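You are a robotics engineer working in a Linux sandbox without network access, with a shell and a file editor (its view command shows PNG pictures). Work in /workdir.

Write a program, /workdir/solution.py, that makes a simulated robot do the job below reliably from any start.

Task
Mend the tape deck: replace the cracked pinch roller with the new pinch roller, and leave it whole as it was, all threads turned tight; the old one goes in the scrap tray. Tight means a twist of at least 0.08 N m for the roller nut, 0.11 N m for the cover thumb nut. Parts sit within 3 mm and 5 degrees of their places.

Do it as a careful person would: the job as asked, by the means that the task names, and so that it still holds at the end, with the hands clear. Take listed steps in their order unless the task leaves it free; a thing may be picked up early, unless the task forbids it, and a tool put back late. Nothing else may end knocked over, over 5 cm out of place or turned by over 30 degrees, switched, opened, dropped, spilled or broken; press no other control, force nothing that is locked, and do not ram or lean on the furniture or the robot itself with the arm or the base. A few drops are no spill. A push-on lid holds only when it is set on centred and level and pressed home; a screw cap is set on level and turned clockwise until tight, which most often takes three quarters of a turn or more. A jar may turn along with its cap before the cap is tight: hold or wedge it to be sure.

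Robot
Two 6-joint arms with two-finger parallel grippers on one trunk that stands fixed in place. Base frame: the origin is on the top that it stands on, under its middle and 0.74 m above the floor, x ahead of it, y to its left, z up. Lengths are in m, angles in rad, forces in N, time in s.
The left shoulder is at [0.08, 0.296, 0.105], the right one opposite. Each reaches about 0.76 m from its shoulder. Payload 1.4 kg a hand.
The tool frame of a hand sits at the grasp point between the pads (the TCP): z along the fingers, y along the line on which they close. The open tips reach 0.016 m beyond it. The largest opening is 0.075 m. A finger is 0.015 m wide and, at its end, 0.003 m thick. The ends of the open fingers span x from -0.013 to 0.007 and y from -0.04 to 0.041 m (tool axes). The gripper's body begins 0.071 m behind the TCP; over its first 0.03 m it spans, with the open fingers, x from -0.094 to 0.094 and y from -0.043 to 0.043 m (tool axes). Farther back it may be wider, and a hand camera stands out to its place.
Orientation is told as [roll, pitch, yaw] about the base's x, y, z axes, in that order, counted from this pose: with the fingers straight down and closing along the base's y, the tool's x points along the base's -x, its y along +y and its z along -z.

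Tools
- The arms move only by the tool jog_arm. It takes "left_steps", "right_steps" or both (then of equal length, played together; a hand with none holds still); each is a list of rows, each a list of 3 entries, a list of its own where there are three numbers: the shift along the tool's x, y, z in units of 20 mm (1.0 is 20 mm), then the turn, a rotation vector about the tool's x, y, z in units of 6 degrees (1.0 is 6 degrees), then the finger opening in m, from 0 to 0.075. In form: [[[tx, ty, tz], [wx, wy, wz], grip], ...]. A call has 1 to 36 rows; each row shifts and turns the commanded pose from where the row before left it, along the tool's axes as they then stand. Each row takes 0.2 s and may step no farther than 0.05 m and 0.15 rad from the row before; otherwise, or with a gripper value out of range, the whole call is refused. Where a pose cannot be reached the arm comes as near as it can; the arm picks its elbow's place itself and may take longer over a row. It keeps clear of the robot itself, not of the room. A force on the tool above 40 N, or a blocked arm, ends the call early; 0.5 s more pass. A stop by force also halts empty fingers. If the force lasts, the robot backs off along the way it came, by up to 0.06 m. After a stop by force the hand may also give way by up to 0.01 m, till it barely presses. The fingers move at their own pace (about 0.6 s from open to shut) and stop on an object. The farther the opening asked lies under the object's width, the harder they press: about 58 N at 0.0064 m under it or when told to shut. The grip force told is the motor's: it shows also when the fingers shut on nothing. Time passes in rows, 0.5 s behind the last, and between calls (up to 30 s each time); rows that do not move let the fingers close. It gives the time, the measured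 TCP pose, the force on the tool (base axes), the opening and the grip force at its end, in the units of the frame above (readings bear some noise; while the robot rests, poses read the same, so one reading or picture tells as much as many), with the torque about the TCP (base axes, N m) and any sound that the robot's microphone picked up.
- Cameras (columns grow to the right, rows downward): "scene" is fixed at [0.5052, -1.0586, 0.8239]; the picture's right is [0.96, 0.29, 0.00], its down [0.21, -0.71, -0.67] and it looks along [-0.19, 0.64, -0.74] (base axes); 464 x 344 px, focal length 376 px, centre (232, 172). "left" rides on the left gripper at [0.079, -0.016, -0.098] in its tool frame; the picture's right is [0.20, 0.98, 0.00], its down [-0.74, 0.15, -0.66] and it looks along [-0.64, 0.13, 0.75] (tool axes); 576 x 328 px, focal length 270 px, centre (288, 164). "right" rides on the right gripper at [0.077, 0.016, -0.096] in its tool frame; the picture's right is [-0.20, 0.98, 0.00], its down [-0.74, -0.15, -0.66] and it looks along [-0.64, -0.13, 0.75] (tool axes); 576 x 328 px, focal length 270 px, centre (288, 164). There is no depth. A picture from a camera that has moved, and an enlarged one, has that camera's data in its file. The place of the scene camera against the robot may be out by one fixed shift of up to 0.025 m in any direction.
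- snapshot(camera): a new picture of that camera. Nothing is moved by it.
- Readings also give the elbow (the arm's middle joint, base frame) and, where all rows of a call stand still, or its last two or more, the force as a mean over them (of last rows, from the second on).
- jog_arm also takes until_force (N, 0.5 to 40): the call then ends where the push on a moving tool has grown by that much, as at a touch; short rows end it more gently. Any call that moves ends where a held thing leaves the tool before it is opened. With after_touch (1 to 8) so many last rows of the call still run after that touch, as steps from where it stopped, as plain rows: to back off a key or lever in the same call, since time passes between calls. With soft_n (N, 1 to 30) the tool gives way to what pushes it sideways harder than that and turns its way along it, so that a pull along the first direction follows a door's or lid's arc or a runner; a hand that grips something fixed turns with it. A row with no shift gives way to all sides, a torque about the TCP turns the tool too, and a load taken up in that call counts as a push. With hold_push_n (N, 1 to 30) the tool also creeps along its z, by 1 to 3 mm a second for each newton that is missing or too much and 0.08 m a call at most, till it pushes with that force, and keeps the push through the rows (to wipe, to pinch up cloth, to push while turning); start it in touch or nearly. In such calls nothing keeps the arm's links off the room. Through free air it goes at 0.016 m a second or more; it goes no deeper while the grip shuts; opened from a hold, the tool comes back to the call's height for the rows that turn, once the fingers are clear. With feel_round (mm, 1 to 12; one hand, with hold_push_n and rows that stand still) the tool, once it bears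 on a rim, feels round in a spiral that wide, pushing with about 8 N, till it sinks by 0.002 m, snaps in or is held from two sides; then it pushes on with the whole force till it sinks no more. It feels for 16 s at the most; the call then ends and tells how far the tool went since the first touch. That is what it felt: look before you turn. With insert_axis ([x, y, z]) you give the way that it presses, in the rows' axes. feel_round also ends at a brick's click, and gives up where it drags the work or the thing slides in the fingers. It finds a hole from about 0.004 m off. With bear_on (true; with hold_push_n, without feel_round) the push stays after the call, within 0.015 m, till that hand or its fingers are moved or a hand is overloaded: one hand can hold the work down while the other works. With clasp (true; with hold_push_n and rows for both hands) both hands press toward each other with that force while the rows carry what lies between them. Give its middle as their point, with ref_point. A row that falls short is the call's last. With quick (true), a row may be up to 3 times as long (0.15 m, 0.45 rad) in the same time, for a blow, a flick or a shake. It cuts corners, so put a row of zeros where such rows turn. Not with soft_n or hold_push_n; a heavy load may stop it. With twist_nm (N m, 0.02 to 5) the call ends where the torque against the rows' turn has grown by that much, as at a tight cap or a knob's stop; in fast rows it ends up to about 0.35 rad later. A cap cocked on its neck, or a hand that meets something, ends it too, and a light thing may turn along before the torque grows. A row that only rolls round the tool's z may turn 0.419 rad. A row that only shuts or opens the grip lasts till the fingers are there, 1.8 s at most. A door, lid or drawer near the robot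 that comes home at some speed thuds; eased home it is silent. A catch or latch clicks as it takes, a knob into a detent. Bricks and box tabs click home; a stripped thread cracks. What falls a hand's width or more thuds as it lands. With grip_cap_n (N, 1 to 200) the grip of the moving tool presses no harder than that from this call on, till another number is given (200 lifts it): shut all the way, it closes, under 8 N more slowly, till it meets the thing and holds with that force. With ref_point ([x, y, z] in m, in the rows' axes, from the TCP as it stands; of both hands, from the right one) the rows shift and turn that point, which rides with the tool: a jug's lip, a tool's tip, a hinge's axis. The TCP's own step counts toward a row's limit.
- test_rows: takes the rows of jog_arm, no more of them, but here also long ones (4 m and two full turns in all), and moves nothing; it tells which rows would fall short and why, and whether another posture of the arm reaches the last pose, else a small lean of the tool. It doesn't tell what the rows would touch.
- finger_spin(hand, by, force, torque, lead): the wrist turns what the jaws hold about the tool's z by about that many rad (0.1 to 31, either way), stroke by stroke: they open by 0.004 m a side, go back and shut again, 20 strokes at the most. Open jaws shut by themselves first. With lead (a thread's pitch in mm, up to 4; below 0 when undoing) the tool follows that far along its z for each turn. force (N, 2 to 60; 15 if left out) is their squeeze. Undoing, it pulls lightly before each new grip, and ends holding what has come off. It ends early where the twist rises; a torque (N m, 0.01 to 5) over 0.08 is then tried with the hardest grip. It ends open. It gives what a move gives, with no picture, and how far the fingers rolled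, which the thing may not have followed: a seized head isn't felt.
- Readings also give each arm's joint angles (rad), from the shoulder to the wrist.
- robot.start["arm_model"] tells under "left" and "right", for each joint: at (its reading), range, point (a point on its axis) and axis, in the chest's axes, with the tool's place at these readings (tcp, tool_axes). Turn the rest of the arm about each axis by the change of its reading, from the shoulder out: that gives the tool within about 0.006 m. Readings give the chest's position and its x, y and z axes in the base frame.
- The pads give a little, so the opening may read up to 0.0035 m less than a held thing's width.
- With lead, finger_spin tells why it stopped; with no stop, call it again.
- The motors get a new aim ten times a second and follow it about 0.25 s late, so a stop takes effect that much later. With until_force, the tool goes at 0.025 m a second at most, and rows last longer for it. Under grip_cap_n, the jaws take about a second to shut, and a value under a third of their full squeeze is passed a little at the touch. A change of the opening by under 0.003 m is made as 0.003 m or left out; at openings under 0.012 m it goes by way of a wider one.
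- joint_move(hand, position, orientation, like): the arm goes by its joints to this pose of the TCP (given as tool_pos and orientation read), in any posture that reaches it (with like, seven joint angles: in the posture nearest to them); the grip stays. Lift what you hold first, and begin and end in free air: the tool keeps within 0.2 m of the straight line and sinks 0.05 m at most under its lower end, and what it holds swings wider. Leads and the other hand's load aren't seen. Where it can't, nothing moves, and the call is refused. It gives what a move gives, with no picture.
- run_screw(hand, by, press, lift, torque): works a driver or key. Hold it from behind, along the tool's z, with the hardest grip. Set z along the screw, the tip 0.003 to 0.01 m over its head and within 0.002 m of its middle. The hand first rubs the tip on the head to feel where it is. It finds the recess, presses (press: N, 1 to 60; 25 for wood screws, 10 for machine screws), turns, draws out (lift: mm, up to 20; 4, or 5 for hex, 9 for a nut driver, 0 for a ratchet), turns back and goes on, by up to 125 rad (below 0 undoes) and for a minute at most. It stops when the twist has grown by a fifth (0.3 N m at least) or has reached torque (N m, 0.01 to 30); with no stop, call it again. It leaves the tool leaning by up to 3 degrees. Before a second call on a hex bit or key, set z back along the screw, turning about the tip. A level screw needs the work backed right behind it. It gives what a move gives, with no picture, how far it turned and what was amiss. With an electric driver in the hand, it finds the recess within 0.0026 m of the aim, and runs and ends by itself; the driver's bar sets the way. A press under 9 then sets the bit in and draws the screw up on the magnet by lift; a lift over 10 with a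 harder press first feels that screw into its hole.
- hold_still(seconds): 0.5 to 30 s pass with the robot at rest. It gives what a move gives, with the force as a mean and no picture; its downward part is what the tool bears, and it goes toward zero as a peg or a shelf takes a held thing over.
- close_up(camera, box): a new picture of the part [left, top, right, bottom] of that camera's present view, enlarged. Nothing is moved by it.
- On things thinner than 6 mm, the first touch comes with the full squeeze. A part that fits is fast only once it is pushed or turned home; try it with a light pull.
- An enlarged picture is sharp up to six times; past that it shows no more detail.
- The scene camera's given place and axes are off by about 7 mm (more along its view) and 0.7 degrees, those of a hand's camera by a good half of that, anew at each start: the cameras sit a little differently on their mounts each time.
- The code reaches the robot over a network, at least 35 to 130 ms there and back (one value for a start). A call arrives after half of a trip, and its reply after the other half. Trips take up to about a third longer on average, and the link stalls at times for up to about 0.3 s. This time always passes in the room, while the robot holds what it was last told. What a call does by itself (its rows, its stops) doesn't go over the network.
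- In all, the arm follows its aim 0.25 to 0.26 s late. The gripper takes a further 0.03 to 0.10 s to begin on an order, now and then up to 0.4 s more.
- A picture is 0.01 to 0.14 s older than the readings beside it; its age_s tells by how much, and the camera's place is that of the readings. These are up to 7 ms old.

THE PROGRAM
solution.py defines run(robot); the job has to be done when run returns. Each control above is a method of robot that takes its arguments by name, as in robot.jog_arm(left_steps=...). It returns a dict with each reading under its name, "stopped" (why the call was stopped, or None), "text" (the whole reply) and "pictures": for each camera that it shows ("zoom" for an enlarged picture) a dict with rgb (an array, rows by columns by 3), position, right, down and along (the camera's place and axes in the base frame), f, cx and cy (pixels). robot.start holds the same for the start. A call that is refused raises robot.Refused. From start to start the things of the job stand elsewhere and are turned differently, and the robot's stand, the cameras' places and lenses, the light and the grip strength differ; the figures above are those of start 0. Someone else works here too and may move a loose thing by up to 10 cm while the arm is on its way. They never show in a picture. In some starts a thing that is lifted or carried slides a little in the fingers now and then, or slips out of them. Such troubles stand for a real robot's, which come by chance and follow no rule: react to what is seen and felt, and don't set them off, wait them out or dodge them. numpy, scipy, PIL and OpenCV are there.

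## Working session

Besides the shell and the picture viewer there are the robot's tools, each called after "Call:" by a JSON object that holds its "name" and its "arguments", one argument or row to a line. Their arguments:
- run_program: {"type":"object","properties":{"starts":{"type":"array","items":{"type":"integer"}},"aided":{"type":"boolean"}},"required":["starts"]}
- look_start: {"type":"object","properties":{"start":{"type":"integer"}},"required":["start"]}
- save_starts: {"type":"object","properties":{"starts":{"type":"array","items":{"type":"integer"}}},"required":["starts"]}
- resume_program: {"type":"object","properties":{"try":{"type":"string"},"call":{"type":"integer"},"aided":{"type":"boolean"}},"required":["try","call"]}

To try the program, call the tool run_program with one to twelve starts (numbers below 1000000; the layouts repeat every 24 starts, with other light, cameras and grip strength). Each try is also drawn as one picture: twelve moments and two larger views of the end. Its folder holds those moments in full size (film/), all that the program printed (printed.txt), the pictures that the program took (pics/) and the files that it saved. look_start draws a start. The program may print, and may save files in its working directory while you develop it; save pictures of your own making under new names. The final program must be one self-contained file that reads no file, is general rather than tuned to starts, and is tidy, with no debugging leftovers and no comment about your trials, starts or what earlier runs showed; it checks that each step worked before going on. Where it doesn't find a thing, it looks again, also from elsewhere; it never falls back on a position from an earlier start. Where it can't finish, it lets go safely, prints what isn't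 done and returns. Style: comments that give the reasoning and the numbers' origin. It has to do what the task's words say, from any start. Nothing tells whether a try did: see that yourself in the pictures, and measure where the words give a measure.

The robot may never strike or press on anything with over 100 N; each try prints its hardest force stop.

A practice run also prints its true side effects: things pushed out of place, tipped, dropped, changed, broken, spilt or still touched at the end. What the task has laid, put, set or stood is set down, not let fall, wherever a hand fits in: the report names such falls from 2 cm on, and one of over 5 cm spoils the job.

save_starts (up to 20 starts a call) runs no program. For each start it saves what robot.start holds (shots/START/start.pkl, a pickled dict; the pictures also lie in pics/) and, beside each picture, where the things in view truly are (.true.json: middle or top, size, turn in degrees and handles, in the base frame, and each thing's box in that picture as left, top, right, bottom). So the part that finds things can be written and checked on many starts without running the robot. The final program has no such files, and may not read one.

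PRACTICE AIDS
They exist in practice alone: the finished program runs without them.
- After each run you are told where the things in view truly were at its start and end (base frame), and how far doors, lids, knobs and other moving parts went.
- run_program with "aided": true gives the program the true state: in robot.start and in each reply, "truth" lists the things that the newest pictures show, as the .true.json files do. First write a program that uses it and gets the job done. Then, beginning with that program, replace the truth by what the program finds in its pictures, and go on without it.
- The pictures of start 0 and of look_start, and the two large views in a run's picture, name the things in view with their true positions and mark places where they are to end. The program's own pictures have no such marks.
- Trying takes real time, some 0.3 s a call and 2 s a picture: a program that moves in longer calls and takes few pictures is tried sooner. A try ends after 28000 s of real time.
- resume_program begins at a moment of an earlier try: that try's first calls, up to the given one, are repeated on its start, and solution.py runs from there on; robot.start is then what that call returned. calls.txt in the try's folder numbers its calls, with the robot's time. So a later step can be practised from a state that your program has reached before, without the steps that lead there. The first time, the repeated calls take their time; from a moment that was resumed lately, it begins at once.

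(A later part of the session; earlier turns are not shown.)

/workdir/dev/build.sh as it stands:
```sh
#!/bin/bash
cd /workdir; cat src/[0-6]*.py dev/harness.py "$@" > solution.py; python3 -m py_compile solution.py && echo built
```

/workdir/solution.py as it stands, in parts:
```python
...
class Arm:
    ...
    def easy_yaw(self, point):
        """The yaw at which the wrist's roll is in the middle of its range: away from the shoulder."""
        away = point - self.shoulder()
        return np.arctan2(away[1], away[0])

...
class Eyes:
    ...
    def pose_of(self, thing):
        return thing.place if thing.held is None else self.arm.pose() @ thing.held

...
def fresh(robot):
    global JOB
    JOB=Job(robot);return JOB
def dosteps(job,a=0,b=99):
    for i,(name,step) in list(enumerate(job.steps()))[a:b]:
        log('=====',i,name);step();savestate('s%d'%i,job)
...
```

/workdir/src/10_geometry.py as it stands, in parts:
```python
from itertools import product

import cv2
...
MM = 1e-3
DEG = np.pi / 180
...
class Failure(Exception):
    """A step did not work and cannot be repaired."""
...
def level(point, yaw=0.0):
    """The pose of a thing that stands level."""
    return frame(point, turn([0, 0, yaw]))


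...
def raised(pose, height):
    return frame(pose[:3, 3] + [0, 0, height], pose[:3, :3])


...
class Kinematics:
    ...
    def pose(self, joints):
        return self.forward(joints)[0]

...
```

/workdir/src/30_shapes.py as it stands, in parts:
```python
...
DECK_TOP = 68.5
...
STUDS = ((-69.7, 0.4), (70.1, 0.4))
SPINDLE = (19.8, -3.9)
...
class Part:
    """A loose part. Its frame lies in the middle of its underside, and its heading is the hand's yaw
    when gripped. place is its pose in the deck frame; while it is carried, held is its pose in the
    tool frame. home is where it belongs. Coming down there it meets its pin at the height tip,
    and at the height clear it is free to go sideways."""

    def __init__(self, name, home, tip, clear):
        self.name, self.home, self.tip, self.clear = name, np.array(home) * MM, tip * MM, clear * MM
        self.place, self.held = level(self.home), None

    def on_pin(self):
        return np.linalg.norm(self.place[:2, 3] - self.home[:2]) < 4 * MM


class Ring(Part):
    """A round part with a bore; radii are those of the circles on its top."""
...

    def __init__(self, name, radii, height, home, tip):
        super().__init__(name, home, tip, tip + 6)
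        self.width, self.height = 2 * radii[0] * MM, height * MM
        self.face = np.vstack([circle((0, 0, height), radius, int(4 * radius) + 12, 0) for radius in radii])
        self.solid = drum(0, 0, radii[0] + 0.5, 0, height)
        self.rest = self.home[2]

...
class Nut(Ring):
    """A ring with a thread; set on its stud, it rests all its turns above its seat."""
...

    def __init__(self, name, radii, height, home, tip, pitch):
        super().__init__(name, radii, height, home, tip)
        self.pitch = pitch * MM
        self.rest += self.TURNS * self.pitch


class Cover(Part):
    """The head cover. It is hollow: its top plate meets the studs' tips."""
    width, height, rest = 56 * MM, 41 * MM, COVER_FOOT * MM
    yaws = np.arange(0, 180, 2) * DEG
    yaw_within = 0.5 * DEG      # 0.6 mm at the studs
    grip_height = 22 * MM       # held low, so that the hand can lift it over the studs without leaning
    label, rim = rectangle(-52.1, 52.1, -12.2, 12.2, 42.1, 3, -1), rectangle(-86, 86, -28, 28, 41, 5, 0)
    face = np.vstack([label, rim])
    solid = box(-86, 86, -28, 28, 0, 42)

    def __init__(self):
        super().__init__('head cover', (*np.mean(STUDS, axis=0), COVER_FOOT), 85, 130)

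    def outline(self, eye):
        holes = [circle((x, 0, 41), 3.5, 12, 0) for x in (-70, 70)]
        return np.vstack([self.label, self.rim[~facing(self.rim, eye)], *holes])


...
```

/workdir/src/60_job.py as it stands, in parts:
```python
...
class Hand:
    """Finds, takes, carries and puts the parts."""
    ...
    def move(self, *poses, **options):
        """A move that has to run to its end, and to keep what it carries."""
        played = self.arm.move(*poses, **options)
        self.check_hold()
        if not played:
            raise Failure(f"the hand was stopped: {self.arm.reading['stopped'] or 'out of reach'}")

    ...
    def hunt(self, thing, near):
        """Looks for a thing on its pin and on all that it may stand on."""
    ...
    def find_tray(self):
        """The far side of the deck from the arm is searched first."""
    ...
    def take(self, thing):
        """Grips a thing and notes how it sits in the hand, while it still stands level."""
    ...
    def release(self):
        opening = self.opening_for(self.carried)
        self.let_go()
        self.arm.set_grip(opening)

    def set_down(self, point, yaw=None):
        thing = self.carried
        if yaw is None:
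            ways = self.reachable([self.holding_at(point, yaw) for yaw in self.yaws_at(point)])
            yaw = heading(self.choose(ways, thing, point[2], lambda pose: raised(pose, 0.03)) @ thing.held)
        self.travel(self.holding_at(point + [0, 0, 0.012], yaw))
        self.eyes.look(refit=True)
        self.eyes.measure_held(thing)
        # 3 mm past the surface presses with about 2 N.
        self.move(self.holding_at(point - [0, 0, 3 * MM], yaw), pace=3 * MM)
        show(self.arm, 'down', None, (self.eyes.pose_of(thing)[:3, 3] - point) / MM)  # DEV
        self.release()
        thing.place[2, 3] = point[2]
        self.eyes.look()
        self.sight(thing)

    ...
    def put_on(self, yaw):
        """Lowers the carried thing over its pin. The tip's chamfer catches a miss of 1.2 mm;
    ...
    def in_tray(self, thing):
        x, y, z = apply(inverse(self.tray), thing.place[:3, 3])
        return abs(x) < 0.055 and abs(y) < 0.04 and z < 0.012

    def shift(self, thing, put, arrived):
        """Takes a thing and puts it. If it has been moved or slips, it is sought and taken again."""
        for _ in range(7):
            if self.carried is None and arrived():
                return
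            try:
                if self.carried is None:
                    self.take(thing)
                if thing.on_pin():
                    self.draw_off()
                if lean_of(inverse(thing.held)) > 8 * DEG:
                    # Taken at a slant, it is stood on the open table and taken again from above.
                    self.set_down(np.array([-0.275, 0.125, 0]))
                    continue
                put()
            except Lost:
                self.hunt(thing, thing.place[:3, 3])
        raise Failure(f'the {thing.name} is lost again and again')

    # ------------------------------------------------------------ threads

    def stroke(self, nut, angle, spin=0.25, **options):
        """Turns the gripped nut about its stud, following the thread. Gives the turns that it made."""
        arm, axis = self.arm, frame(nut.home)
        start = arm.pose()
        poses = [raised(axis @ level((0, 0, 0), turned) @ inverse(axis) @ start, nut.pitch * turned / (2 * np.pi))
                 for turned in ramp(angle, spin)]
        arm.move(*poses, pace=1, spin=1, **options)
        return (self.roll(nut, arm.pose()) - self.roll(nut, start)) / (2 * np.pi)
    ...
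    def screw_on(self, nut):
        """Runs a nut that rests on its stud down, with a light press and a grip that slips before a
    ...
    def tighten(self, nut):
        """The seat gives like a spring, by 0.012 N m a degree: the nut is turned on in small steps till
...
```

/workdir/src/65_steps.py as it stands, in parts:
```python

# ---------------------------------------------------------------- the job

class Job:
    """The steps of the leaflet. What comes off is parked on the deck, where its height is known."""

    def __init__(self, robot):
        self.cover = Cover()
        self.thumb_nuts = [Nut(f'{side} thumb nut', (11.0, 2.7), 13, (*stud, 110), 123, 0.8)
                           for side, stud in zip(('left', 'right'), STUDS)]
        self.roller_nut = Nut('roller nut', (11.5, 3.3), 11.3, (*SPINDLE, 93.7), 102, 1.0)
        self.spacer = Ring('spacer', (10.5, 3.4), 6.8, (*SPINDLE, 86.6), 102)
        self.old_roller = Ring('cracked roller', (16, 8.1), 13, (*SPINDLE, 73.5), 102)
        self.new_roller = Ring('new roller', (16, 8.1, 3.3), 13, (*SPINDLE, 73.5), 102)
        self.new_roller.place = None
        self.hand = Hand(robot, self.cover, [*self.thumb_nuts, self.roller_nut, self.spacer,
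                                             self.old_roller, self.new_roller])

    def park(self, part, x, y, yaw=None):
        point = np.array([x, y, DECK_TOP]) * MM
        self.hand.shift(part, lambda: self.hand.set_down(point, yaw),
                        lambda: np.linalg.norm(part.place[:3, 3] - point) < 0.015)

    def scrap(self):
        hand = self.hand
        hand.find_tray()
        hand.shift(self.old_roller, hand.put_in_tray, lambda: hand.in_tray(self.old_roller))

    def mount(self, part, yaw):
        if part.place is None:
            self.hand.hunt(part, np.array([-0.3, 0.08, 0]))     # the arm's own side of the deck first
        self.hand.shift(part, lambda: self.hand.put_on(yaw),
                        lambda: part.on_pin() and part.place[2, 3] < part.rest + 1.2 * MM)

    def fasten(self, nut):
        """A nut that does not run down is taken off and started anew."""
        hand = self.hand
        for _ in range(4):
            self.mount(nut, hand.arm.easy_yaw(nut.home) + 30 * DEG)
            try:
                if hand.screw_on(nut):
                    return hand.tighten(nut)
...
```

```bash
cd /workdir && python3 - <<'E'
def sub(p,a,b,n=1):
    s=open(p).read();assert s.count(a)>=1,(p,a);open(p,'w').write(s.replace(a,b) if n==0 else s.replace(a,b,n))
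sh='src/30_shapes.py'
sub(sh,'''    and at the height clear it is free to go sideways."""

    def __init__(self, name, home, tip, clear):
        self.name, self.home, self.tip, self.clear = name, np.array(home) * MM, tip * MM, clear * MM
        self.place, self.held = level(self.home), None
''','''    and at the height clear it is free to go sideways. berth is its own free spot on the deck."""
    berth_yaw = None

    def __init__(self, name, home, tip, clear, berth):
        self.name, self.home, self.tip, self.clear = name, np.array(home) * MM, tip * MM, clear * MM
        self.berth = np.r_[berth, DECK_TOP] * MM
        self.place, self.held = level(self.home), None
''')
sub(sh,'''    def __init__(self, name, radii, height, home, tip):
        super().__init__(name, home, tip, tip + 6)''','''    def __init__(self, name, radii, height, home, tip, berth):
        super().__init__(name, home, tip, tip + 6, berth)''')
sub(sh,'''    def __init__(self, name, radii, height, home, tip, pitch):
        super().__init__(name, radii, height, home, tip)''','''    def __init__(self, name, radii, height, home, tip, berth, pitch):
        super().__init__(name, radii, height, home, tip, berth)''')
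sub(sh,"COVER_FOOT), 85, 130)","COVER_FOOT), 85, 130, (0, 132))")
sub(sh,"    yaws = np.arange(0, 180, 2) * DEG\n","    berth_yaw = 90 * DEG        # between the reels\n    yaws = np.arange(0, 180, 2) * DEG\n")
j='src/60_job.py'
sub(j,'''    def set_down(self, point, yaw=None):
        thing = self.carried
''','''    def set_down(self):
        """Stands the carried thing on its berth."""
        thing = self.carried
        point, yaw = thing.berth, thing.berth_yaw
''')
sub(j,'''                    # Taken at a slant, it is stood on the open table and taken again from above.
                    self.set_down(np.array([-0.275, 0.125, 0]))
                    continue
                put()''','''                    self.set_down()     # taken at a slant, it is taken again from above
                else:
                    put()''')
sub(j,'''    # ------------------------------------------------------------ threads
''','''    def retire(self):
        """Leaves what the hand still holds on its pin or its berth, and lifts the hand clear."""
        thing = self.carried
        if thing is not None:
            point = self.eyes.pose_of(thing)[:3, 3]
            if np.linalg.norm(point[:2] - thing.home[:2]) > 3 * MM or point[2] > thing.tip - 2 * MM:
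                with suppress(Failure, Lost):
                    self.set_down()
        if self.carried is not None:
            self.release()
        here = self.arm.pose()
        self.arm.move(raised(here, max(0.19 - here[2, 3], 0)))

    # ------------------------------------------------------------ threads
''')
sub('src/10_geometry.py','from itertools import product\n','from contextlib import suppress\nfrom itertools import product\n')
open('src/65_steps.py','w').write('''

# ---------------------------------------------------------------- the job

class Job:
    """The steps of the leaflet. What comes off is parked on the deck, where its height is known."""

    def __init__(self, robot):
        self.cover = Cover()
        self.left_nut = Nut('left thumb nut', (11.0, 2.7), 13, (*STUDS[0], 110), 123, (-66, 64), 0.8)
        self.right_nut = Nut('right thumb nut', (11.0, 2.7), 13, (*STUDS[1], 110), 123, (66, 64), 0.8)
        self.roller_nut = Nut('roller nut', (11.5, 3.3), 11.3, (*SPINDLE, 93.7), 102, (118, -14), 1.0)
        self.spacer = Ring('spacer', (10.5, 3.4), 6.8, (*SPINDLE, 86.6), 102, (120, 72))
        self.old_roller = Ring('cracked roller', (16, 8.1), 13, (*SPINDLE, 73.5), 102, (-125, -10))
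        self.new_roller = Ring('new roller', (16, 8.1, 3.3), 13, (*SPINDLE, 73.5), 102, (-125, -10))
        self.new_roller.place = None
        self.hand = Hand(robot, self.cover, [self.left_nut, self.right_nut, self.roller_nut, self.spacer,
                                             self.old_roller, self.new_roller])

    def park(self, part):
        self.hand.shift(part, self.hand.set_down, lambda: np.linalg.norm(part.place[:3, 3] - part.berth) < 0.015)

    def scrap(self, part):
        self.hand.find_tray()
        self.hand.shift(part, self.hand.put_in_tray, lambda: self.hand.in_tray(part))

    def mount(self, part, yaw):
        if part.place is None:
            self.hand.hunt(part, np.array([-0.3, 0.08, 0]))     # the arm's own side of the deck first
        self.hand.shift(part, lambda: self.hand.put_on(yaw),
                        lambda: part.on_pin() and part.place[2, 3] < part.rest + 1.2 * MM)

    def fasten(self, nut):
        """A nut that does not run down is taken off and started anew."""
        hand = self.hand
        for _ in range(4):
            self.mount(nut, hand.arm.easy_yaw(nut.home) + 30 * DEG)
            try:
                if hand.screw_on(nut):
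                    return hand.tighten(nut)
                hand.take(nut)
            except Lost:
                hand.hunt(nut, nut.home)
        raise Failure(f'the {nut.name} does not run down its thread')

    def steps(self):
        return [('find the deck', self.hand.find_deck),
                ('measure the arm against the deck', self.hand.calibrate),
                ('take off the left thumb nut', lambda: self.park(self.left_nut)),
                ('take off the right thumb nut', lambda: self.park(self.right_nut)),
                ('take off the cover', lambda: self.park(self.cover)),
                ('take off the roller nut', lambda: self.park(self.roller_nut)),
                ('take off the spacer', lambda: self.park(self.spacer)),
                ('put the cracked roller in the scrap tray', lambda: self.scrap(self.old_roller)),
                ('put on the new roller', lambda: self.mount(self.new_roller, 90 * DEG)),
                ('put on the spacer', lambda: self.mount(self.spacer, 90 * DEG)),
                ('screw on the roller nut', lambda: self.fasten(self.roller_nut)),
                ('put on the cover', lambda: self.mount(self.cover, 0)),
                ('screw on the left thumb nut', lambda: self.fasten(self.left_nut)),
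                ('screw on the right thumb nut', lambda: self.fasten(self.right_nut))]


def run(robot):
    job = Job(robot)
    steps = job.steps()
    try:
        while steps:
            steps[0][1]()
            del steps[0]
        print('The pinch roller is replaced, and all three nuts are tight.')
    except (Failure, robot.Refused) as trouble:
        print(f'Stopped: {trouble}. Not done:', '; '.join(name for name, _ in steps))
    with suppress(robot.Refused):
        job.hand.retire()
''')
E
cat > dev/e11.py <<'E'
def main(robot):
    job=fresh(robot)
    try: dosteps(job)
    finally: job.hand.retire()
E
dev/build.sh dev/e11.py && python3 -m pyflakes solution.py 2>/dev/null | head
```

```text
built
```

Call:
{"name": "run_program", "arguments": {
  "starts": [0,1,2,3,5,11,14,15,19,20],
  "aided": true
}}

```text
start 0: the program ran to its end; ended at 1009 s after 592 calls; force stops 0; side effects: none; picture: runs/023_start0/film.png
truly, at the start (base frame, m): new pinch roller middle [0.117, -0.137, 0.007], turned -136.0 degrees; head cover middle [0.298, -0.38, 0.089], turned -45.0 degrees; cover thumb nut middle [0.249, -0.331, 0.116], turned -45.0 degrees; cover thumb nut middle [0.348, -0.43, 0.116], turned -77.0 degrees; deck scrap top [0.442, -0.64, 0.004], turned -82.0 degrees; tape deck middle [0.361, -0.318, 0.062], turned -45.0 degrees; scrap tray middle [0.442, -0.64, 0.013], turned -82.0 degrees; leaflet middle [0.55, -0.099, 0.133], turned -43.0 degrees
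truly, at the end (base frame, m): head cover middle [0.297, -0.381, 0.09], turned -45.0 degrees; cover thumb nut middle [0.249, -0.331, 0.116], turned -17.0 degrees; cover thumb nut middle [0.389, -0.383, 0.075], turned -95.0 degrees; cracked pinch roller middle [0.439, -0.637, 0.011], turned -32.0 degrees; deck scrap top [0.442, -0.64, 0.004], turned -82.0 degrees; tape deck middle [0.361, -0.318, 0.062], turned -45.0 degrees; scrap tray middle [0.442, -0.64, 0.013], turned -82.0 degrees; leaflet middle [0.55, -0.099, 0.133], turned -43.0 degrees
EXC <run_path>.Failure: the hand was stopped: out of reach

start 1: the program ran to its end; ended at 577 s after 275 calls; force stops 0; side effects: none; picture: runs/023_start1/film.png
truly, at the start (base frame, m): new pinch roller middle [0.157, -0.18, 0.007], turned -26.0 degrees; head cover middle [0.298, -0.38, 0.09], turned -45.0 degrees; cover thumb nut middle [0.249, -0.331, 0.116], turned -45.0 degrees; cover thumb nut middle [0.348, -0.43, 0.116], turned -45.0 degrees; deck scrap top [0.493, -0.567, 0.004], turned -54.0 degrees; tape deck middle [0.361, -0.318, 0.062], turned -45.0 degrees; scrap tray middle [0.493, -0.567, 0.013], turned -54.0 degrees
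truly, at the end (base frame, m): new pinch roller middle [0.157, -0.18, 0.007], turned -26.0 degrees; nylon spacer middle [0.438, -0.415, 0.072], turned -97.0 degrees; head cover middle [0.392, -0.287, 0.089], turned 45.0 degrees; roller nut middle [0.373, -0.474, 0.074], turned -119.0 degrees; cover thumb nut middle [0.297, -0.289, 0.075], turned -38.0 degrees; cover thumb nut middle [0.39, -0.382, 0.075], turned -175.0 degrees; cracked pinch roller middle [0.496, -0.571, 0.011], turned -11.0 degrees; deck scrap top [0.493, -0.567, 0.004], turned -54.0 degrees; tape deck middle [0.361, -0.318, 0.062], turned -45.0 degrees
EXC <run_path>.Failure: the hand was stopped: out of reach

start 2: the program ran to its end; ended at 1010 s after 573 calls; force stops 0; side effects: none; picture: runs/023_start2/film.png
truly, at the start (base frame, m): new pinch roller middle [0.159, -0.162, 0.007], turned -79.0 degrees; head cover middle [0.298, -0.381, 0.09], turned -45.0 degrees; cover thumb nut middle [0.249, -0.331, 0.116], turned -45.0 degrees; cover thumb nut middle [0.348, -0.43, 0.117], turned -29.0 degrees; deck scrap top [0.488, -0.604, 0.004], turned -54.0 degrees; tape deck middle [0.361, -0.318, 0.062], turned -45.0 degrees; scrap tray middle [0.488, -0.604, 0.013], turned -54.0 degrees; leaflet middle [0.557, -0.086, 0.133], turned -52.0 degrees
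truly, at the end (base frame, m): head cover middle [0.297, -0.381, 0.09], turned -45.0 degrees; cover thumb nut middle [0.249, -0.331, 0.116], turned -34.0 degrees; cover thumb nut middle [0.385, -0.381, 0.075], turned -128.0 degrees; cracked pinch roller middle [0.48, -0.604, 0.011], turned 123.0 degrees; deck scrap top [0.489, -0.604, 0.004], turned -54.0 degrees; tape deck middle [0.361, -0.318, 0.062], turned -45.0 degrees; scrap tray middle [0.489, -0.604, 0.013], turned -54.0 degrees; leaflet middle [0.557, -0.086, 0.133], turned -52.0 degrees
EXC <run_path>.Failure: the hand was stopped: out of reach

start 3: the program ran to its end; ended at 1135 s after 630 calls; force stops 0; side effects: none; picture: runs/023_start3/film.png
truly, at the start (base frame, m): new pinch roller middle [0.228, -0.086, 0.007], turned -89.0 degrees; head cover middle [0.297, -0.382, 0.09], turned -46.0 degrees; cover thumb nut middle [0.248, -0.332, 0.116], turned -46.0 degrees; cover thumb nut middle [0.346, -0.432, 0.117], turned 15.0 degrees; deck scrap top [0.586, -0.521, 0.004], turned -68.0 degrees; tape deck middle [0.36, -0.321, 0.062], turned -46.0 degrees; scrap tray middle [0.586, -0.521, 0.013], turned -68.0 degrees
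truly, at the end (base frame, m): head cover middle [0.296, -0.382, 0.089], turned -46.0 degrees; cover thumb nut middle [0.248, -0.332, 0.116], turned -31.0 degrees; cover thumb nut middle [0.346, -0.432, 0.116], turned -63.0 degrees; cracked pinch roller middle [0.58, -0.521, 0.011], turned 136.0 degrees; deck scrap top [0.587, -0.521, 0.004], turned -68.0 degrees; tape deck middle [0.36, -0.321, 0.062], turned -46.0 degrees; scrap tray middle [0.587, -0.521, 0.013], turned -68.0 degrees; leaflet middle [0.652, -0.186, 0.133], turned -40.0 degrees

start 5: the program ran to its end; ended at 1162 s after 666 calls; force stops 0; side effects: none; picture: runs/023_start5/film.png
truly, at the start (base frame, m): new pinch roller middle [0.121, -0.14, 0.007], turned 118.0 degrees; head cover middle [0.298, -0.381, 0.09], turned -45.0 degrees; cover thumb nut middle [0.249, -0.332, 0.116], turned -45.0 degrees; cover thumb nut middle [0.347, -0.431, 0.117], turned 17.0 degrees; deck scrap top [0.616, -0.512, 0.004], turned -69.0 degrees; tape deck middle [0.36, -0.319, 0.062], turned -45.0 degrees; leaflet middle [0.556, -0.095, 0.133], turned -43.0 degrees
truly, at the end (base frame, m): head cover middle [0.297, -0.381, 0.089], turned -45.0 degrees; cover thumb nut middle [0.249, -0.332, 0.116], turned -41.0 degrees; cover thumb nut middle [0.347, -0.431, 0.116], turned -39.0 degrees; cracked pinch roller middle [0.601, -0.516, 0.011], turned 134.0 degrees; deck scrap top [0.614, -0.509, 0.004], turned -70.0 degrees; tape deck middle [0.36, -0.319, 0.062], turned -45.0 degrees; scrap tray middle [0.614, -0.509, 0.013], turned -70.0 degrees; leaflet middle [0.556, -0.095, 0.133], turned -43.0 degrees

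start 11: the program ran to its end; ended at 453 s after 230 calls; force stops 0; side effects: none; picture: runs/023_start11/film.png
truly, at the start (base frame, m): new pinch roller middle [0.024, -0.121, 0.007], turned 19.0 degrees; head cover middle [0.298, -0.381, 0.089], turned -45.0 degrees; cover thumb nut middle [0.248, -0.331, 0.116], turned -45.0 degrees; cover thumb nut middle [0.347, -0.431, 0.116], turned -82.0 degrees; tape deck middle [0.36, -0.319, 0.062], turned -45.0 degrees; scrap tray middle [0.428, -0.657, 0.013], turned -45.0 degrees; leaflet middle [0.521, -0.035, 0.133], turned -54.0 degrees
truly, at the end (base frame, m): new pinch roller middle [0.024, -0.121, 0.007], turned 19.0 degrees; head cover middle [0.298, -0.381, 0.09], turned -45.0 degrees; cover thumb nut middle [0.296, -0.29, 0.075], turned -35.0 degrees; cover thumb nut middle [0.347, -0.431, 0.118], turned 54.0 degrees; deck scrap top [0.428, -0.657, 0.004], turned -45.0 degrees; tape deck middle [0.36, -0.319, 0.062], turned -45.0 degrees; scrap tray middle [0.428, -0.657, 0.013], turned -45.0 degrees; leaflet middle [0.521, -0.035, 0.133], turned -54.0 degrees
EXC <run_path>.Failure: the right thumb nut does not come off

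start 14: the program ran to its end; ended at 1144 s after 628 calls; force stops 0; side effects: none; picture: runs/023_start14/film.png
truly, at the start (base frame, m): new pinch roller middle [0.122, -0.165, 0.007], turned 150.0 degrees; head cover middle [0.297, -0.383, 0.09], turned -46.0 degrees; cover thumb nut middle [0.248, -0.332, 0.116], turned -46.0 degrees; cover thumb nut middle [0.345, -0.433, 0.117], turned 41.0 degrees; deck scrap top [0.521, -0.566, 0.004], turned -29.0 degrees; tape deck middle [0.36, -0.321, 0.062], turned -46.0 degrees; scrap tray middle [0.521, -0.566, 0.013], turned -29.0 degrees; leaflet middle [0.527, -0.09, 0.133], turned -40.0 degrees
truly, at the end (base frame, m): head cover middle [0.296, -0.382, 0.089], turned -46.0 degrees; cover thumb nut middle [0.248, -0.332, 0.116], turned -38.0 degrees; cover thumb nut middle [0.345, -0.433, 0.116], turned 105.0 degrees; cracked pinch roller middle [0.516, -0.561, 0.011], turned -9.0 degrees; deck scrap top [0.521, -0.566, 0.004], turned -29.0 degrees; tape deck middle [0.36, -0.321, 0.062], turned -46.0 degrees; scrap tray middle [0.521, -0.566, 0.013], turned -29.0 degrees; leaflet middle [0.527, -0.09, 0.133], turned -40.0 degrees

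start 15: the program ran to its end; ended at 1145 s after 655 calls; force stops 0; side effects: none; picture: runs/023_start15/film.png
truly, at the start (base frame, m): new pinch roller middle [0.087, -0.086, 0.007], turned 1.0 degrees; head cover middle [0.296, -0.383, 0.09], turned -46.0 degrees; cover thumb nut middle [0.248, -0.333, 0.116], turned -46.0 degrees; cover thumb nut middle [0.345, -0.433, 0.117], turned 30.0 degrees; deck scrap top [0.502, -0.628, 0.004], turned -48.0 degrees; tape deck middle [0.359, -0.322, 0.062], turned -46.0 degrees; scrap tray middle [0.502, -0.628, 0.013], turned -48.0 degrees
truly, at the end (base frame, m): head cover middle [0.295, -0.383, 0.089], turned -46.0 degrees; cover thumb nut middle [0.248, -0.333, 0.116], turned -38.0 degrees; cover thumb nut middle [0.345, -0.433, 0.116], turned 73.0 degrees; cracked pinch roller middle [0.499, -0.626, 0.011], turned -16.0 degrees; deck scrap top [0.502, -0.628, 0.004], turned -48.0 degrees; tape deck middle [0.359, -0.322, 0.062], turned -46.0 degrees; scrap tray middle [0.502, -0.628, 0.013], turned -48.0 degrees; leaflet middle [0.587, -0.135, 0.133], turned -41.0 degrees

start 19: the program ran to its end; ended at 602 s after 306 calls; force stops 7, the hardest at 87 N; side effects: deck is still touched; picture: runs/023_start19/film.png
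truly, at the start (base frame, m): new pinch roller middle [0.139, -0.214, 0.007], turned 49.0 degrees; head cover middle [0.298, -0.38, 0.09], turned -45.0 degrees; cover thumb nut middle [0.249, -0.331, 0.116], turned -45.0 degrees; cover thumb nut middle [0.348, -0.43, 0.116], turned -65.0 degrees; deck scrap top [0.525, -0.553, 0.004], turned -6.0 degrees; tape deck middle [0.361, -0.318, 0.062], turned -45.0 degrees; scrap tray middle [0.525, -0.553, 0.013], turned -6.0 degrees; leaflet middle [0.501, -0.07, 0.133], turned -43.0 degrees
truly, at the end (base frame, m): new pinch roller middle [0.139, -0.214, 0.007], turned 49.0 degrees; nylon spacer middle [0.434, -0.413, 0.072], turned -98.0 degrees; head cover middle [0.392, -0.287, 0.089], turned 45.0 degrees; roller nut middle [0.372, -0.474, 0.074], turned -76.0 degrees; cover thumb nut middle [0.296, -0.288, 0.075], turned -35.0 degrees; cover thumb nut middle [0.389, -0.38, 0.075], turned -180.0 degrees; cracked pinch roller middle [0.541, -0.557, 0.011], turned -33.0 degrees; deck scrap top [0.522, -0.553, 0.004], turned -6.0 degrees; tape deck middle [0.361, -0.318, 0.062], turned -45.0 degrees; leaflet middle [0.501, -0.07, 0.133], turned -43.0 degrees
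EXC <run_path>.Failure: the hand was stopped: out of reach

start 20: the program ran to its end; ended at 625 s after 312 calls; force stops 0; side effects: none; picture: runs/023_start20/film.png
truly, at the start (base frame, m): new pinch roller middle [0.063, -0.047, 0.007], turned -149.0 degrees; head cover middle [0.298, -0.38, 0.09], turned -45.0 degrees; cover thumb nut middle [0.249, -0.331, 0.116], turned -45.0 degrees; cover thumb nut middle [0.348, -0.43, 0.116], turned -67.0 degrees; deck scrap top [0.631, -0.566, 0.004], turned -55.0 degrees; tape deck middle [0.361, -0.318, 0.062], turned -45.0 degrees
truly, at the end (base frame, m): new pinch roller middle [0.201, -0.299, 0.075], turned -59.0 degrees; nylon spacer middle [0.435, -0.413, 0.072], turned -93.0 degrees; head cover middle [0.391, -0.286, 0.089], turned 45.0 degrees; roller nut middle [0.372, -0.473, 0.074], turned -86.0 degrees; cover thumb nut middle [0.297, -0.289, 0.075], turned -36.0 degrees; cover thumb nut middle [0.387, -0.384, 0.075], turned -156.0 degrees; cracked pinch roller middle [0.641, -0.565, 0.011], turned 3.0 degrees; deck scrap top [0.631, -0.57, 0.004], turned -56.0 degrees; tape deck middle [0.361, -0.318, 0.062], turned -45.0 degrees; leaflet middle [0.6, -0.128, 0.133], turned -59.0 degrees
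EXC <run_path>.Failure: the hand was stopped: out of reach
```

```bash
cd /workdir; for s in 0 1 2 20; do echo "--- $s"; grep -v -E '^\s+(File|\^|~|[a-z]|\()|^ +[~^]' runs/023_start$s/trace.txt | tail -n 7 | cut -c1-260; done; echo "--- 19"; sed -n '/===== 8/,$p' runs/023_start19/trace.txt | cut -c1-230 | head -50
```

```text
--- 0
[588 1006s] down p [67.1 62.4 87.1] yaw 141.4 tilt [-0.  -0.3] F 1.0 0.7 7.6 M 0.04 0.07 -0.02 w 21.9 21.0 [-2.4 -3.1 -0.4]
[590 1007s]   look 0.99 103 [ 0.2 -0.6  0. ] [ 0.1  0.  -0. ]
[590 1007s]   search right thumb nut 0.81 [65.6 62.9 81.5]
[591 1007s]   fit right thumb nut 0.97 76/78 [65.6 63.  68.5] d [-0.   0.1  0. ] [ 0.  0. -0.]
[592 1009s] ^^^^^^^^^^^^^^^^^^^^^^^^^^^^^^^
<run_path>.Failure: the hand was stopped: out of reach

--- 1
[272 572s]   look 0.90 19 [ 1.8 -2.4  0.5] [-0.1 -0.2 -0.2]
[272 572s]   search new roller 0.89 [-244.9   45.4   13.6]
[273 572s]   fit new roller 0.88 127/145 [-245.1   45.1    1.4] d [-0.2 -0.3  0.8] [ 0.  0. -0.]
[274 574s]    !! jog_arm {'right hand out of reach, approached as far as the arm can': "row 4 (row 4: the arm would meet the robot's body; short by 0.005 m and 0.017 rad)"}
[275 576s] ~~~~~~^^^^^^^^^^^^^^^^^^^^^^^^^^^^^^^^^^^^^
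<run_path>.Failure: the hand was stopped: out of reach

--- 2
[569 1006s] down p [60.7 61.6 86.7] yaw -19.3 tilt [-1.6  1.6] F 1.9 -1.8 7.0 M -0.03 0.0 -0.01 w 21.8 21.3 [-3.3 -3.6 -0.8]
[571 1008s]   look 0.98 91 [-1.   1.4  0.4] [0.1 0.1 0.3]
[571 1008s]   search right thumb nut 0.58 [62.7 60.4 81.5]
[572 1008s]   fit right thumb nut 0.66 44/78 [62.7 60.8 68.5] d [-0.   0.4 -0. ] [ 0.  0. -0.]
[573 1010s] ^^^^^^^^^^^^^^^^^^^^^^^^^^^^^^^
<run_path>.Failure: the hand was stopped: out of reach

--- 20
[308 621s] down p [-129.3   -6.1   85.7] yaw 115.4 tilt [-27.6 -13. ] F -0.6 1.8 3.2 M -0.02 -0.01 -0.02 w 30.9 26.9 [-1.6 -1.9 -0.4]
[310 622s]   look 0.85 91 [0.3 0.  0.2] [-0.1  0.  -0. ]
[310 622s]   search new roller 0.98 [-126.6  -11.9   81.5]
[311 622s]   fit new roller 1.00 145/145 [-126.4  -11.7   68.5] d [ 0.2  0.2 -0. ] [-0.  0. -0.]
[312 624s] e "solution.py", line 1436, in mount
<run_path>.Failure: the hand was stopped: out of reach

--- 19
[273 562s] ===== 8 put on the new roller
[273 562s] HUNT new roller
[276 569s]   look 0.00 0 [0. 0. 0.] [0. 0. 0.]
[276 569s]   search new roller 0.33 [-233.8    9.3   13. ]
[276 569s]   search new roller 0.11 [-176.8  210.3   81.5]
[276 569s]   search new roller 0.00 [-130.8  141.3   86.5]
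[276 569s]   search new roller -1.00 [-575.8 -202.7  122.1]
[279 573s]   look 1.00 56 [ 1.4 -0.6 -0.9] [-0.1 -0.2  0.1]
[279 573s]   search new roller 0.31 [-499.1   77.6   13. ]
[279 573s]   search new roller 0.17 [-167.1  220.6   81.5]
[279 573s]   search new roller 0.23 [-108.1  150.6   86.5]
[279 573s]   search new roller 0.00 [-22.1 111.6 122.1]
[282 576s]   look 1.00 26 [-0.8  0.5 -1.1] [-0.   0.2  0.2]
[282 576s]   search new roller 0.31 [-499.9   77.2   13. ]
[282 576s]   search new roller 0.16 [-152.9  204.2   81.5]
[282 576s]   search new roller 0.00 [-124.9  133.2   86.5]
[282 576s]   search new roller 0.00 [-27.9  62.2 122.1]
[285 581s]   look 0.96 174 [ 0.4 -1.8  2.9] [-0.2 -0.3 -0.1]
[285 581s]   search new roller 0.82 [-230.2    4.3   13. ]
[285 581s]   search new roller 0.30 [-84.2  59.3  81.5]
[285 581s]   search new roller 0.22 [-84.2 111.3  86.5]
[285 581s]   search new roller 0.28 [-25.2  56.3 122.1]
[286 581s]   fit new roller 0.90 119/145 [-231.     4.4   -0. ] d [-0.8  0.1 -0. ] [-0.  0.  0.]
[287 581s] chose room 3 lean 0 roll -40
[290 586s]   look 1.00 57 [-0.3  0.9 -0.4] [ 0.   0.1 -0.1]
[290 586s]   search new roller 0.90 [-232.     5.5   13. ]
[291 586s]   fit new roller 0.94 136/145 [-232.1    4.6    0.6] d [-0.1 -0.8  0.6] [-0. -0.  0.]
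[293 589s]    !! jog_arm {'stopped': 'stopped in row 2 (right hand): the force on the tool passed its limit at 51 N (the readings are from after the stop); the commanded pose is now the measured one'}
[293 589s]     pulse [  7.7  -2.2 -22.5   0.4] [227.5 -49.8  46.1  -0. ] [-33.1   5.2 -13.7  10.7] [1.64, 2.08, 2.04, 1.5]
[294 590s]    !! jog_arm {'stopped': 'stopped in row 2 (right hand): the force on the tool passed its limit at 42 N (the readings are from after the stop); the commanded pose is now the measured one'}
[294 590s]     pulse [ 10.3  -3.3 -25.9   1. ] [248.5 -48.   63.2   0. ] [-19.6  24.2   4.   19.6] [2.03, 2.4, 2.35, 1.5]
[295 591s]     pulse [ 10.4   0.9 -28.7   2.4] [250.7 -66.3  66.3  13.9] [26.6 18.7 12.6 37.9] [2.4, 2.4, 2.4, 1.19]
[296 592s]    !! jog_arm {'stopped': 'stopped in row 2 (right hand): the force on the tool passed its limit at 56 N (the readings are from after the stop); the commanded pose is now the measured one'}
[296 592s]     pulse [  9.8   5.8 -27.6   4.8] [189.5 -81.2  65.6  29.8] [-33.7   7.6   0.3  10.6] [2.4, 2.4, 2.4, 1.5]
[297 593s]    !! jog_arm {'stopped': 'stopped in row 2 (right hand): the force on the tool passed its limit at 47 N (the readings are from after the stop); the commanded pose is now the measured one'}
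[297 593s]     pulse [ 10.1   5.2 -31.2   5.7] [221.7 -97.4  42.7 -90.1] [-58.   38.6  12.4 -69.1] [2.4, 2.4, 2.4, 1.81]
[298 594s]    !! jog_arm {'stopped': 'stopped in row 2 (right hand): the force on the tool passed its limit at 46 N (the readings are from after the stop); the commanded pose is now the measured one'}
[298 594s]     pulse [  5.5  11.4 -41.8   1.8] [ 254.4 -126.9   42.5   30.6] [-78.3  23.3   1.    7.2] [2.4, 2.4, 2.4, 2.11]
[299 596s]    !! jog_arm {'stopped': 'stopped in row 2 (right hand): the force on the tool passed its limit at 87 N (the readings are from after the stop); the commanded pose is now the measured one'}
[299 596s]     pulse [  5.6  12.  -51.4   3.2] [ 299.7 -143.    47.7   46.2] [  2.1 -13.4 -18.5   8.3] [2.4, 2.4, 2.4, 2.4]
[300 597s]    !! jog_arm {'stopped': 'stopped in row 2 (right hand): the force on the tool passed its limit at 70 N (the readings are from after the stop); the commanded pose is now the measured one'}
[300 597s]     pulse [  9.1  10.  -48.7   6.5] [ 224.2 -165.4   34.4 -148.2] [ 39.2 -10.1   9.5 -28.1] [2.4, 2.4, 2.4, 2.4]
[300 597s] at new roller err [ -6.6 -10.5  44.2] yaw 38.4 tilt [-55.  -10.9] F -3.1 2.6 9.5 M 0.4 -1.42 0.53 w 48.3 6.5
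[302 599s] HUNT new roller
[304 600s]    !! jog_arm {'right hand out of reach, approached as far as the arm can': "row 1 (row 1: the arm would meet the robot's body; short by 0.012 m and 0.07 rad)"}
[305 601s]    !! jog_arm {'right hand out of reach, approached as far as the arm can': "row 1 (row 1: the arm would meet the robot's body; short by 0.03 m and 0.262 rad)"}
[306 602s]    !! jog_arm {'right hand out of reach, approached as far as the arm can': "row 1 (row 1: the arm would meet the robot's body; short by 0.028 m and 0.244 rad)"}
[306 602s] ^^^^^^^^^^^^^^^^^^
                    lambda: part.on_pin() and part.place[2, 3] < part.rest + 1.2 * MM)
                    ^^^^^^^^^^^^^^^^^^^^^^^^^^^^^^^^^^^^^^^^^^^^^^^^^^^^^^^^^^^^^^^^^^
```

```bash
cd /workdir && sed -n '/===== 3/,$p' runs/023_start11/trace.txt | grep -v pulse | cut -c1-170 | head -48
```

```text
[84 185s] ===== 3 take off the right thumb nut
[86 188s]   look 0.91 140 [-1.4  0.4 -1. ] [0.3 0.4 0.1]
[86 188s]   search right thumb nut 0.81 [ 70.1   0.4 123. ]
[87 188s]   fit right thumb nut 0.99 77/78 [ 70.3   0.4 110. ] d [ 0.2 -0.1  0. ] [ 0. -0.  0.]
[89 191s]   look 0.95 137 [ 0.  -0.2 -0.2] [0.2 0.1 0.1]
[93 195s] at right thumb nut err [ 0.2 -0.1 -0.8] yaw 19.2 tilt [0.1 0.2] F 0.9 -0.3 -0.4 M -0.01 0.02 0.01 w 36.6 0.0
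[95 200s] turned 0.38 err [-1.8  1.6 -1.2] yaw 141.9 tilt [ 0.1 -0.1] F -0.1 0.0 -1.4 M -0.03 -0.16 0.01 w 21.1 20.6
[97 205s] back err [ 0.3 -0.5 -0.5] yaw -101.0 tilt [ 0.  -0.4] F 0.2 0.1 1.1 M -0.03 0.02 -0.02 w 37.0 0.0
[99 212s] turned 1.06 err [-1.   0.4 -1.1] yaw 142.0 tilt [-0.2  0.2] F 0.2 0.7 -0.5 M -0.01 -0.07 0.04 w 21.1 26.3
[101 218s] back err [-0.3  0.1  0.8] yaw -101.1 tilt [ 0.1 -0.4] F 0.5 -0.6 -0.3 M 0.0 -0.02 0.02 w 37.3 0.1
[103 221s]    !! jog_arm {'stopped': 'stopped in row 3 (right hand): the torque grew by the amount asked; the commanded pose is now the measured one'}
[103 221s] turned 1.07 err [ 0.9 -1.   1.1] yaw -97.0 tilt [ 0.  -0.5] F 0.9 -1.7 1.8 M -0.01 -0.01 0.07 w 21.8 22.7
[106 228s] back err [ 0.1  0.6 -2. ] yaw -101.1 tilt [-0.1 -0. ] F 0.9 0.2 -0.4 M 0.0 0.0 -0.01 w 37.0 0.1
[109 231s]    !! jog_arm {'stopped': 'stopped in row 3 (right hand): the torque grew by the amount asked; the commanded pose is now the measured one'}
[109 231s] turned 1.09 err [ 1.2 -0.  -0.4] yaw -96.0 tilt [-0.1 -0.4] F 0.5 -0.9 2.3 M -0.01 -0.02 0.12 w 21.8 22.9
[112 238s] back err [-0.4  0.2 -1.7] yaw -101.1 tilt [-0.1 -0.1] F 0.8 0.0 1.1 M 0.02 0.03 -0.02 w 37.0 0.0
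[115 241s]    !! jog_arm {'stopped': 'stopped in row 3 (right hand): the torque grew by the amount asked; the commanded pose is now the measured one'}
[115 241s] turned 1.11 err [ 1.4  0.9 -0.3] yaw -93.5 tilt [-0.  -0.8] F 1.4 -0.4 2.2 M 0.04 0.08 0.08 w 22.1 24.5
[118 248s] back err [-1.2 -0.3 -2.2] yaw -101.2 tilt [0.1 0.1] F -0.4 0.0 1.4 M -0.01 -0.01 -0.03 w 37.0 0.1
[121 252s]    !! jog_arm {'stopped': 'stopped in row 3 (right hand): the torque grew by the amount asked; the commanded pose is now the measured one'}
[121 252s] turned 1.12 err [1.1 0.3 0.1] yaw -96.3 tilt [ 0.2 -0.8] F 0.7 -0.9 2.1 M 0.0 0.08 0.09 w 21.8 23.1
[124 258s] back err [-0.5 -1.3 -1.9] yaw -101.0 tilt [-0.2 -0.3] F -0.5 -1.3 0.3 M -0.03 0.03 -0.04 w 37.0 0.0
[128 263s]    !! jog_arm {'stopped': 'stopped in row 3 (right hand): the torque grew by the amount asked; the commanded pose is now the measured one'}
[128 263s] turned 1.13 err [ 1.1 -0.9 -0.3] yaw -96.6 tilt [ 0.2 -0.6] F -0.1 0.0 3.2 M -0.01 -0.01 0.08 w 21.8 22.2
[131 270s] back err [ 0.6 -0.1 -2. ] yaw -100.9 tilt [-0. -0.] F -1.1 -0.1 0.0 M -0.01 0.02 0.01 w 37.0 0.0
[135 274s]    !! jog_arm {'stopped': 'stopped in row 3 (right hand): the torque grew by the amount asked; the commanded pose is now the measured one'}
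[135 274s] turned 1.15 err [ 1.4 -0.2 -0.6] yaw -93.9 tilt [-0.  -0.3] F 2.0 -1.4 2.0 M 0.0 0.03 0.08 w 22.1 24.3
[138 281s] back err [ 0.5  0.3 -0.4] yaw -101.1 tilt [ 0.  -0.2] F -0.4 1.1 -0.5 M 0.02 -0.01 -0.01 w 37.0 0.0
[140 284s]    !! jog_arm {'stopped': 'stopped in row 3 (right hand): the torque grew by the amount asked; the commanded pose is now the measured one'}
[140 284s] turned 1.17 err [ 1.7  0.2 -0.4] yaw -95.6 tilt [-0.  -0.2] F 1.4 -0.2 1.8 M -0.01 0.05 0.12 w 21.8 23.1
[143 290s] back err [-1.  -0.1 -1.6] yaw -100.9 tilt [ 0.  -0.2] F -0.2 0.1 -0.5 M 0.0 0.0 0.0 w 36.6 0.0
[146 294s]    !! jog_arm {'stopped': 'stopped in row 3 (right hand): the torque grew by the amount asked; the commanded pose is now the measured one'}
[146 294s] turned 1.18 err [ 1.1 -1.1 -0.3] yaw -96.4 tilt [ 0.2 -0.5] F 0.5 -1.1 1.9 M 0.0 0.03 0.07 w 21.8 23.1
[149 301s] back err [-0.3 -1.2 -2.1] yaw -101.2 tilt [-0.4  0. ] F -1.3 0.5 0.5 M 0.02 0.01 0.01 w 36.6 0.0
[152 304s]    !! jog_arm {'stopped': 'stopped in row 3 (right hand): the torque grew by the amount asked; the commanded pose is now the measured one'}
[152 304s] turned 1.19 err [ 1.5 -0.3 -0.9] yaw -95.8 tilt [ 0.1 -0.3] F 0.8 -1.1 2.6 M -0.01 0.03 0.07 w 21.8 23.9
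[155 311s] back err [ 0.1  0.2 -1.8] yaw -101.0 tilt [-0.1 -0.1] F 1.0 -0.9 0.8 M 0.0 -0.01 -0.01 w 36.6 0.0
[158 315s]    !! jog_arm {'stopped': 'stopped in row 3 (right hand): the torque grew by the amount asked; the commanded pose is now the measured one'}
[158 315s] turned 1.22 err [1.3 0.6 0.2] yaw -93.1 tilt [ 0.  -0.8] F 1.2 -0.9 2.9 M 0.01 0.07 0.1 w 22.1 24.6
[161 322s] back err [ 0.3  0.7 -2. ] yaw -101.2 tilt [-0.1 -0. ] F 0.6 -0.4 -0.6 M -0.03 0.03 -0.04 w 37.0 0.1
[164 325s]    !! jog_arm {'stopped': 'stopped in row 3 (right hand): the torque grew by the amount asked; the commanded pose is now the measured one'}
[164 325s] turned 1.23 err [ 1.4  0.4 -0.8] yaw -97.0 tilt [-0.  -0.3] F 1.6 -0.8 2.1 M -0.04 0.02 0.04 w 21.8 23.3
[167 332s] back err [ 0.8 -0.6 -1.4] yaw -101.2 tilt [ 0.1 -0.1] F 0.1 -0.6 -0.1 M -0.04 0.03 -0.03 w 36.6 0.1
[169 334s]    !! jog_arm {'stopped': 'stopped in row 3 (right hand): the torque grew by the amount asked; the commanded pose is now the measured one'}
[169 334s] turned 1.24 err [ 1.1 -0.7 -1.3] yaw -95.4 tilt [ 0. -0.] F 0.3 0.7 2.2 M -0.04 -0.03 0.08 w 21.8 24.7
[172 341s] back err [ 0.2  0.1 -2.2] yaw -101.1 tilt [-0.2 -0.1] F 0.4 -0.7 0.6 M 0.03 0.01 0.03 w 36.6 0.1
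[175 345s]    !! jog_arm {'stopped': 'stopped in row 3 (right hand): the torque grew by the amount asked; the commanded pose is now the measured one'}
[175 345s] turned 1.26 err [ 1.3 -0.   0. ] yaw -97.2 tilt [-0.2 -0.5] F 0.8 -0.3 3.2 M 0.0 0.0 0.07 w 21.8 23.1
```

```bash
cd /workdir && for s in 0 2 20; do grep -B3 -A1 '!!.*reach' runs/023_start$s/trace.txt | cut -c1-250; echo; done; ls runs/023_start19/film | tail -4; ls runs/023_start19/pics | tail -8
```

```text
[580 996s]   look 0.98 98 [0.8 0.3 0. ] [ 0.1 -0.2  0.1]
[581 996s]   fit right thumb nut 0.53 33/78 [64.7 60.8 68.4] d [-0.9 -2.9 -0. ] [0. 0. 0.]
[581 996s] holds p [63.  61.4 87.6] yaw -18.7 tilt [-1.1  0.6] F 0.0 0.7 0.7 M -0.02 -0.06 0.0 w 22.1 22.1 held [-1.8  3.4 19.1]
[582 997s]    !! jog_arm {'right hand out of reach, approached as far as the arm can': 'row 3 (row 3: joint 4 at its end (1 is at the shoulder); short by 0.014 m and 0.035 rad)'}
[583 997s] chose room 6 lean 1 roll 110
[584 998s]    !! jog_arm {'right hand out of reach, approached as far as the arm can': 'row 1 (row 1: joint 4 at its end (1 is at the shoulder); short by 0.015 m and 0.087 rad)'}
[586 1003s]   look 0.98 112 [-3.1 -0.   0.1] [ 0.   0.4 -0.2]

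[561 999s]   look 0.95 98 [0.3 0.9 0.1] [ 0.1 -0.   0.1]
[562 999s]   fit right thumb nut 0.58 36/78 [63.2 62.5 68.5] d [-0.9 -2.6 -0. ] [-0.  0. -0.]
[562 999s] holds p [60.9 63.5 87.5] yaw -19.0 tilt [-0.7  0.7] F 0.8 -0.2 0.8 M 0.0 -0.03 0.01 w 21.8 21.5 held [-2.7  0.2 19. ]
[563 1001s]    !! jog_arm {'right hand out of reach, approached as far as the arm can': 'row 3 (row 3: joint 4 at its end (1 is at the shoulder); short by 0.01 m and 0.035 rad)'}
[564 1001s] chose room 7 lean 1 roll -50
[565 1002s]    !! jog_arm {'right hand out of reach, approached as far as the arm can': 'row 1 (row 1: joint 4 at its end (1 is at the shoulder); short by 0.007 m and 0.052 rad)'}
[567 1004s]   look 0.94 97 [ 0.6 -1.6  0.1] [-0.1  0.  -0.2]

[300 607s]   fit new roller 0.91 112/145 [-406.2   68.5    5. ] d [-1.2 -1.1 -0. ] [-0.  0.  0.]
[300 607s] holds p [-400.4   71.3   22.7] yaw 25.4 tilt [-13.2  27.5] F 0.3 -1.2 -0.2 M 0.02 0.01 -0.01 w 30.9 21.1 held [-3.4 -0.1 18.5]
[301 607s] chose room 8 lean 30 roll 67
[302 609s]    !! jog_arm {'right hand out of reach, approached as far as the arm can': "row 1 (row 1: the arm would meet the robot's body; short by 0.013 m and 0.017 rad)"}
[303 609s] chose room 8 lean 30 roll 67

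08_297s.png
09_370s.png
10_492s.png
11_602s.png
330_right.json
330_right.png
331_zoom.json
331_zoom.png
335_right.json
335_right.png
336_zoom.json
336_zoom.png
```

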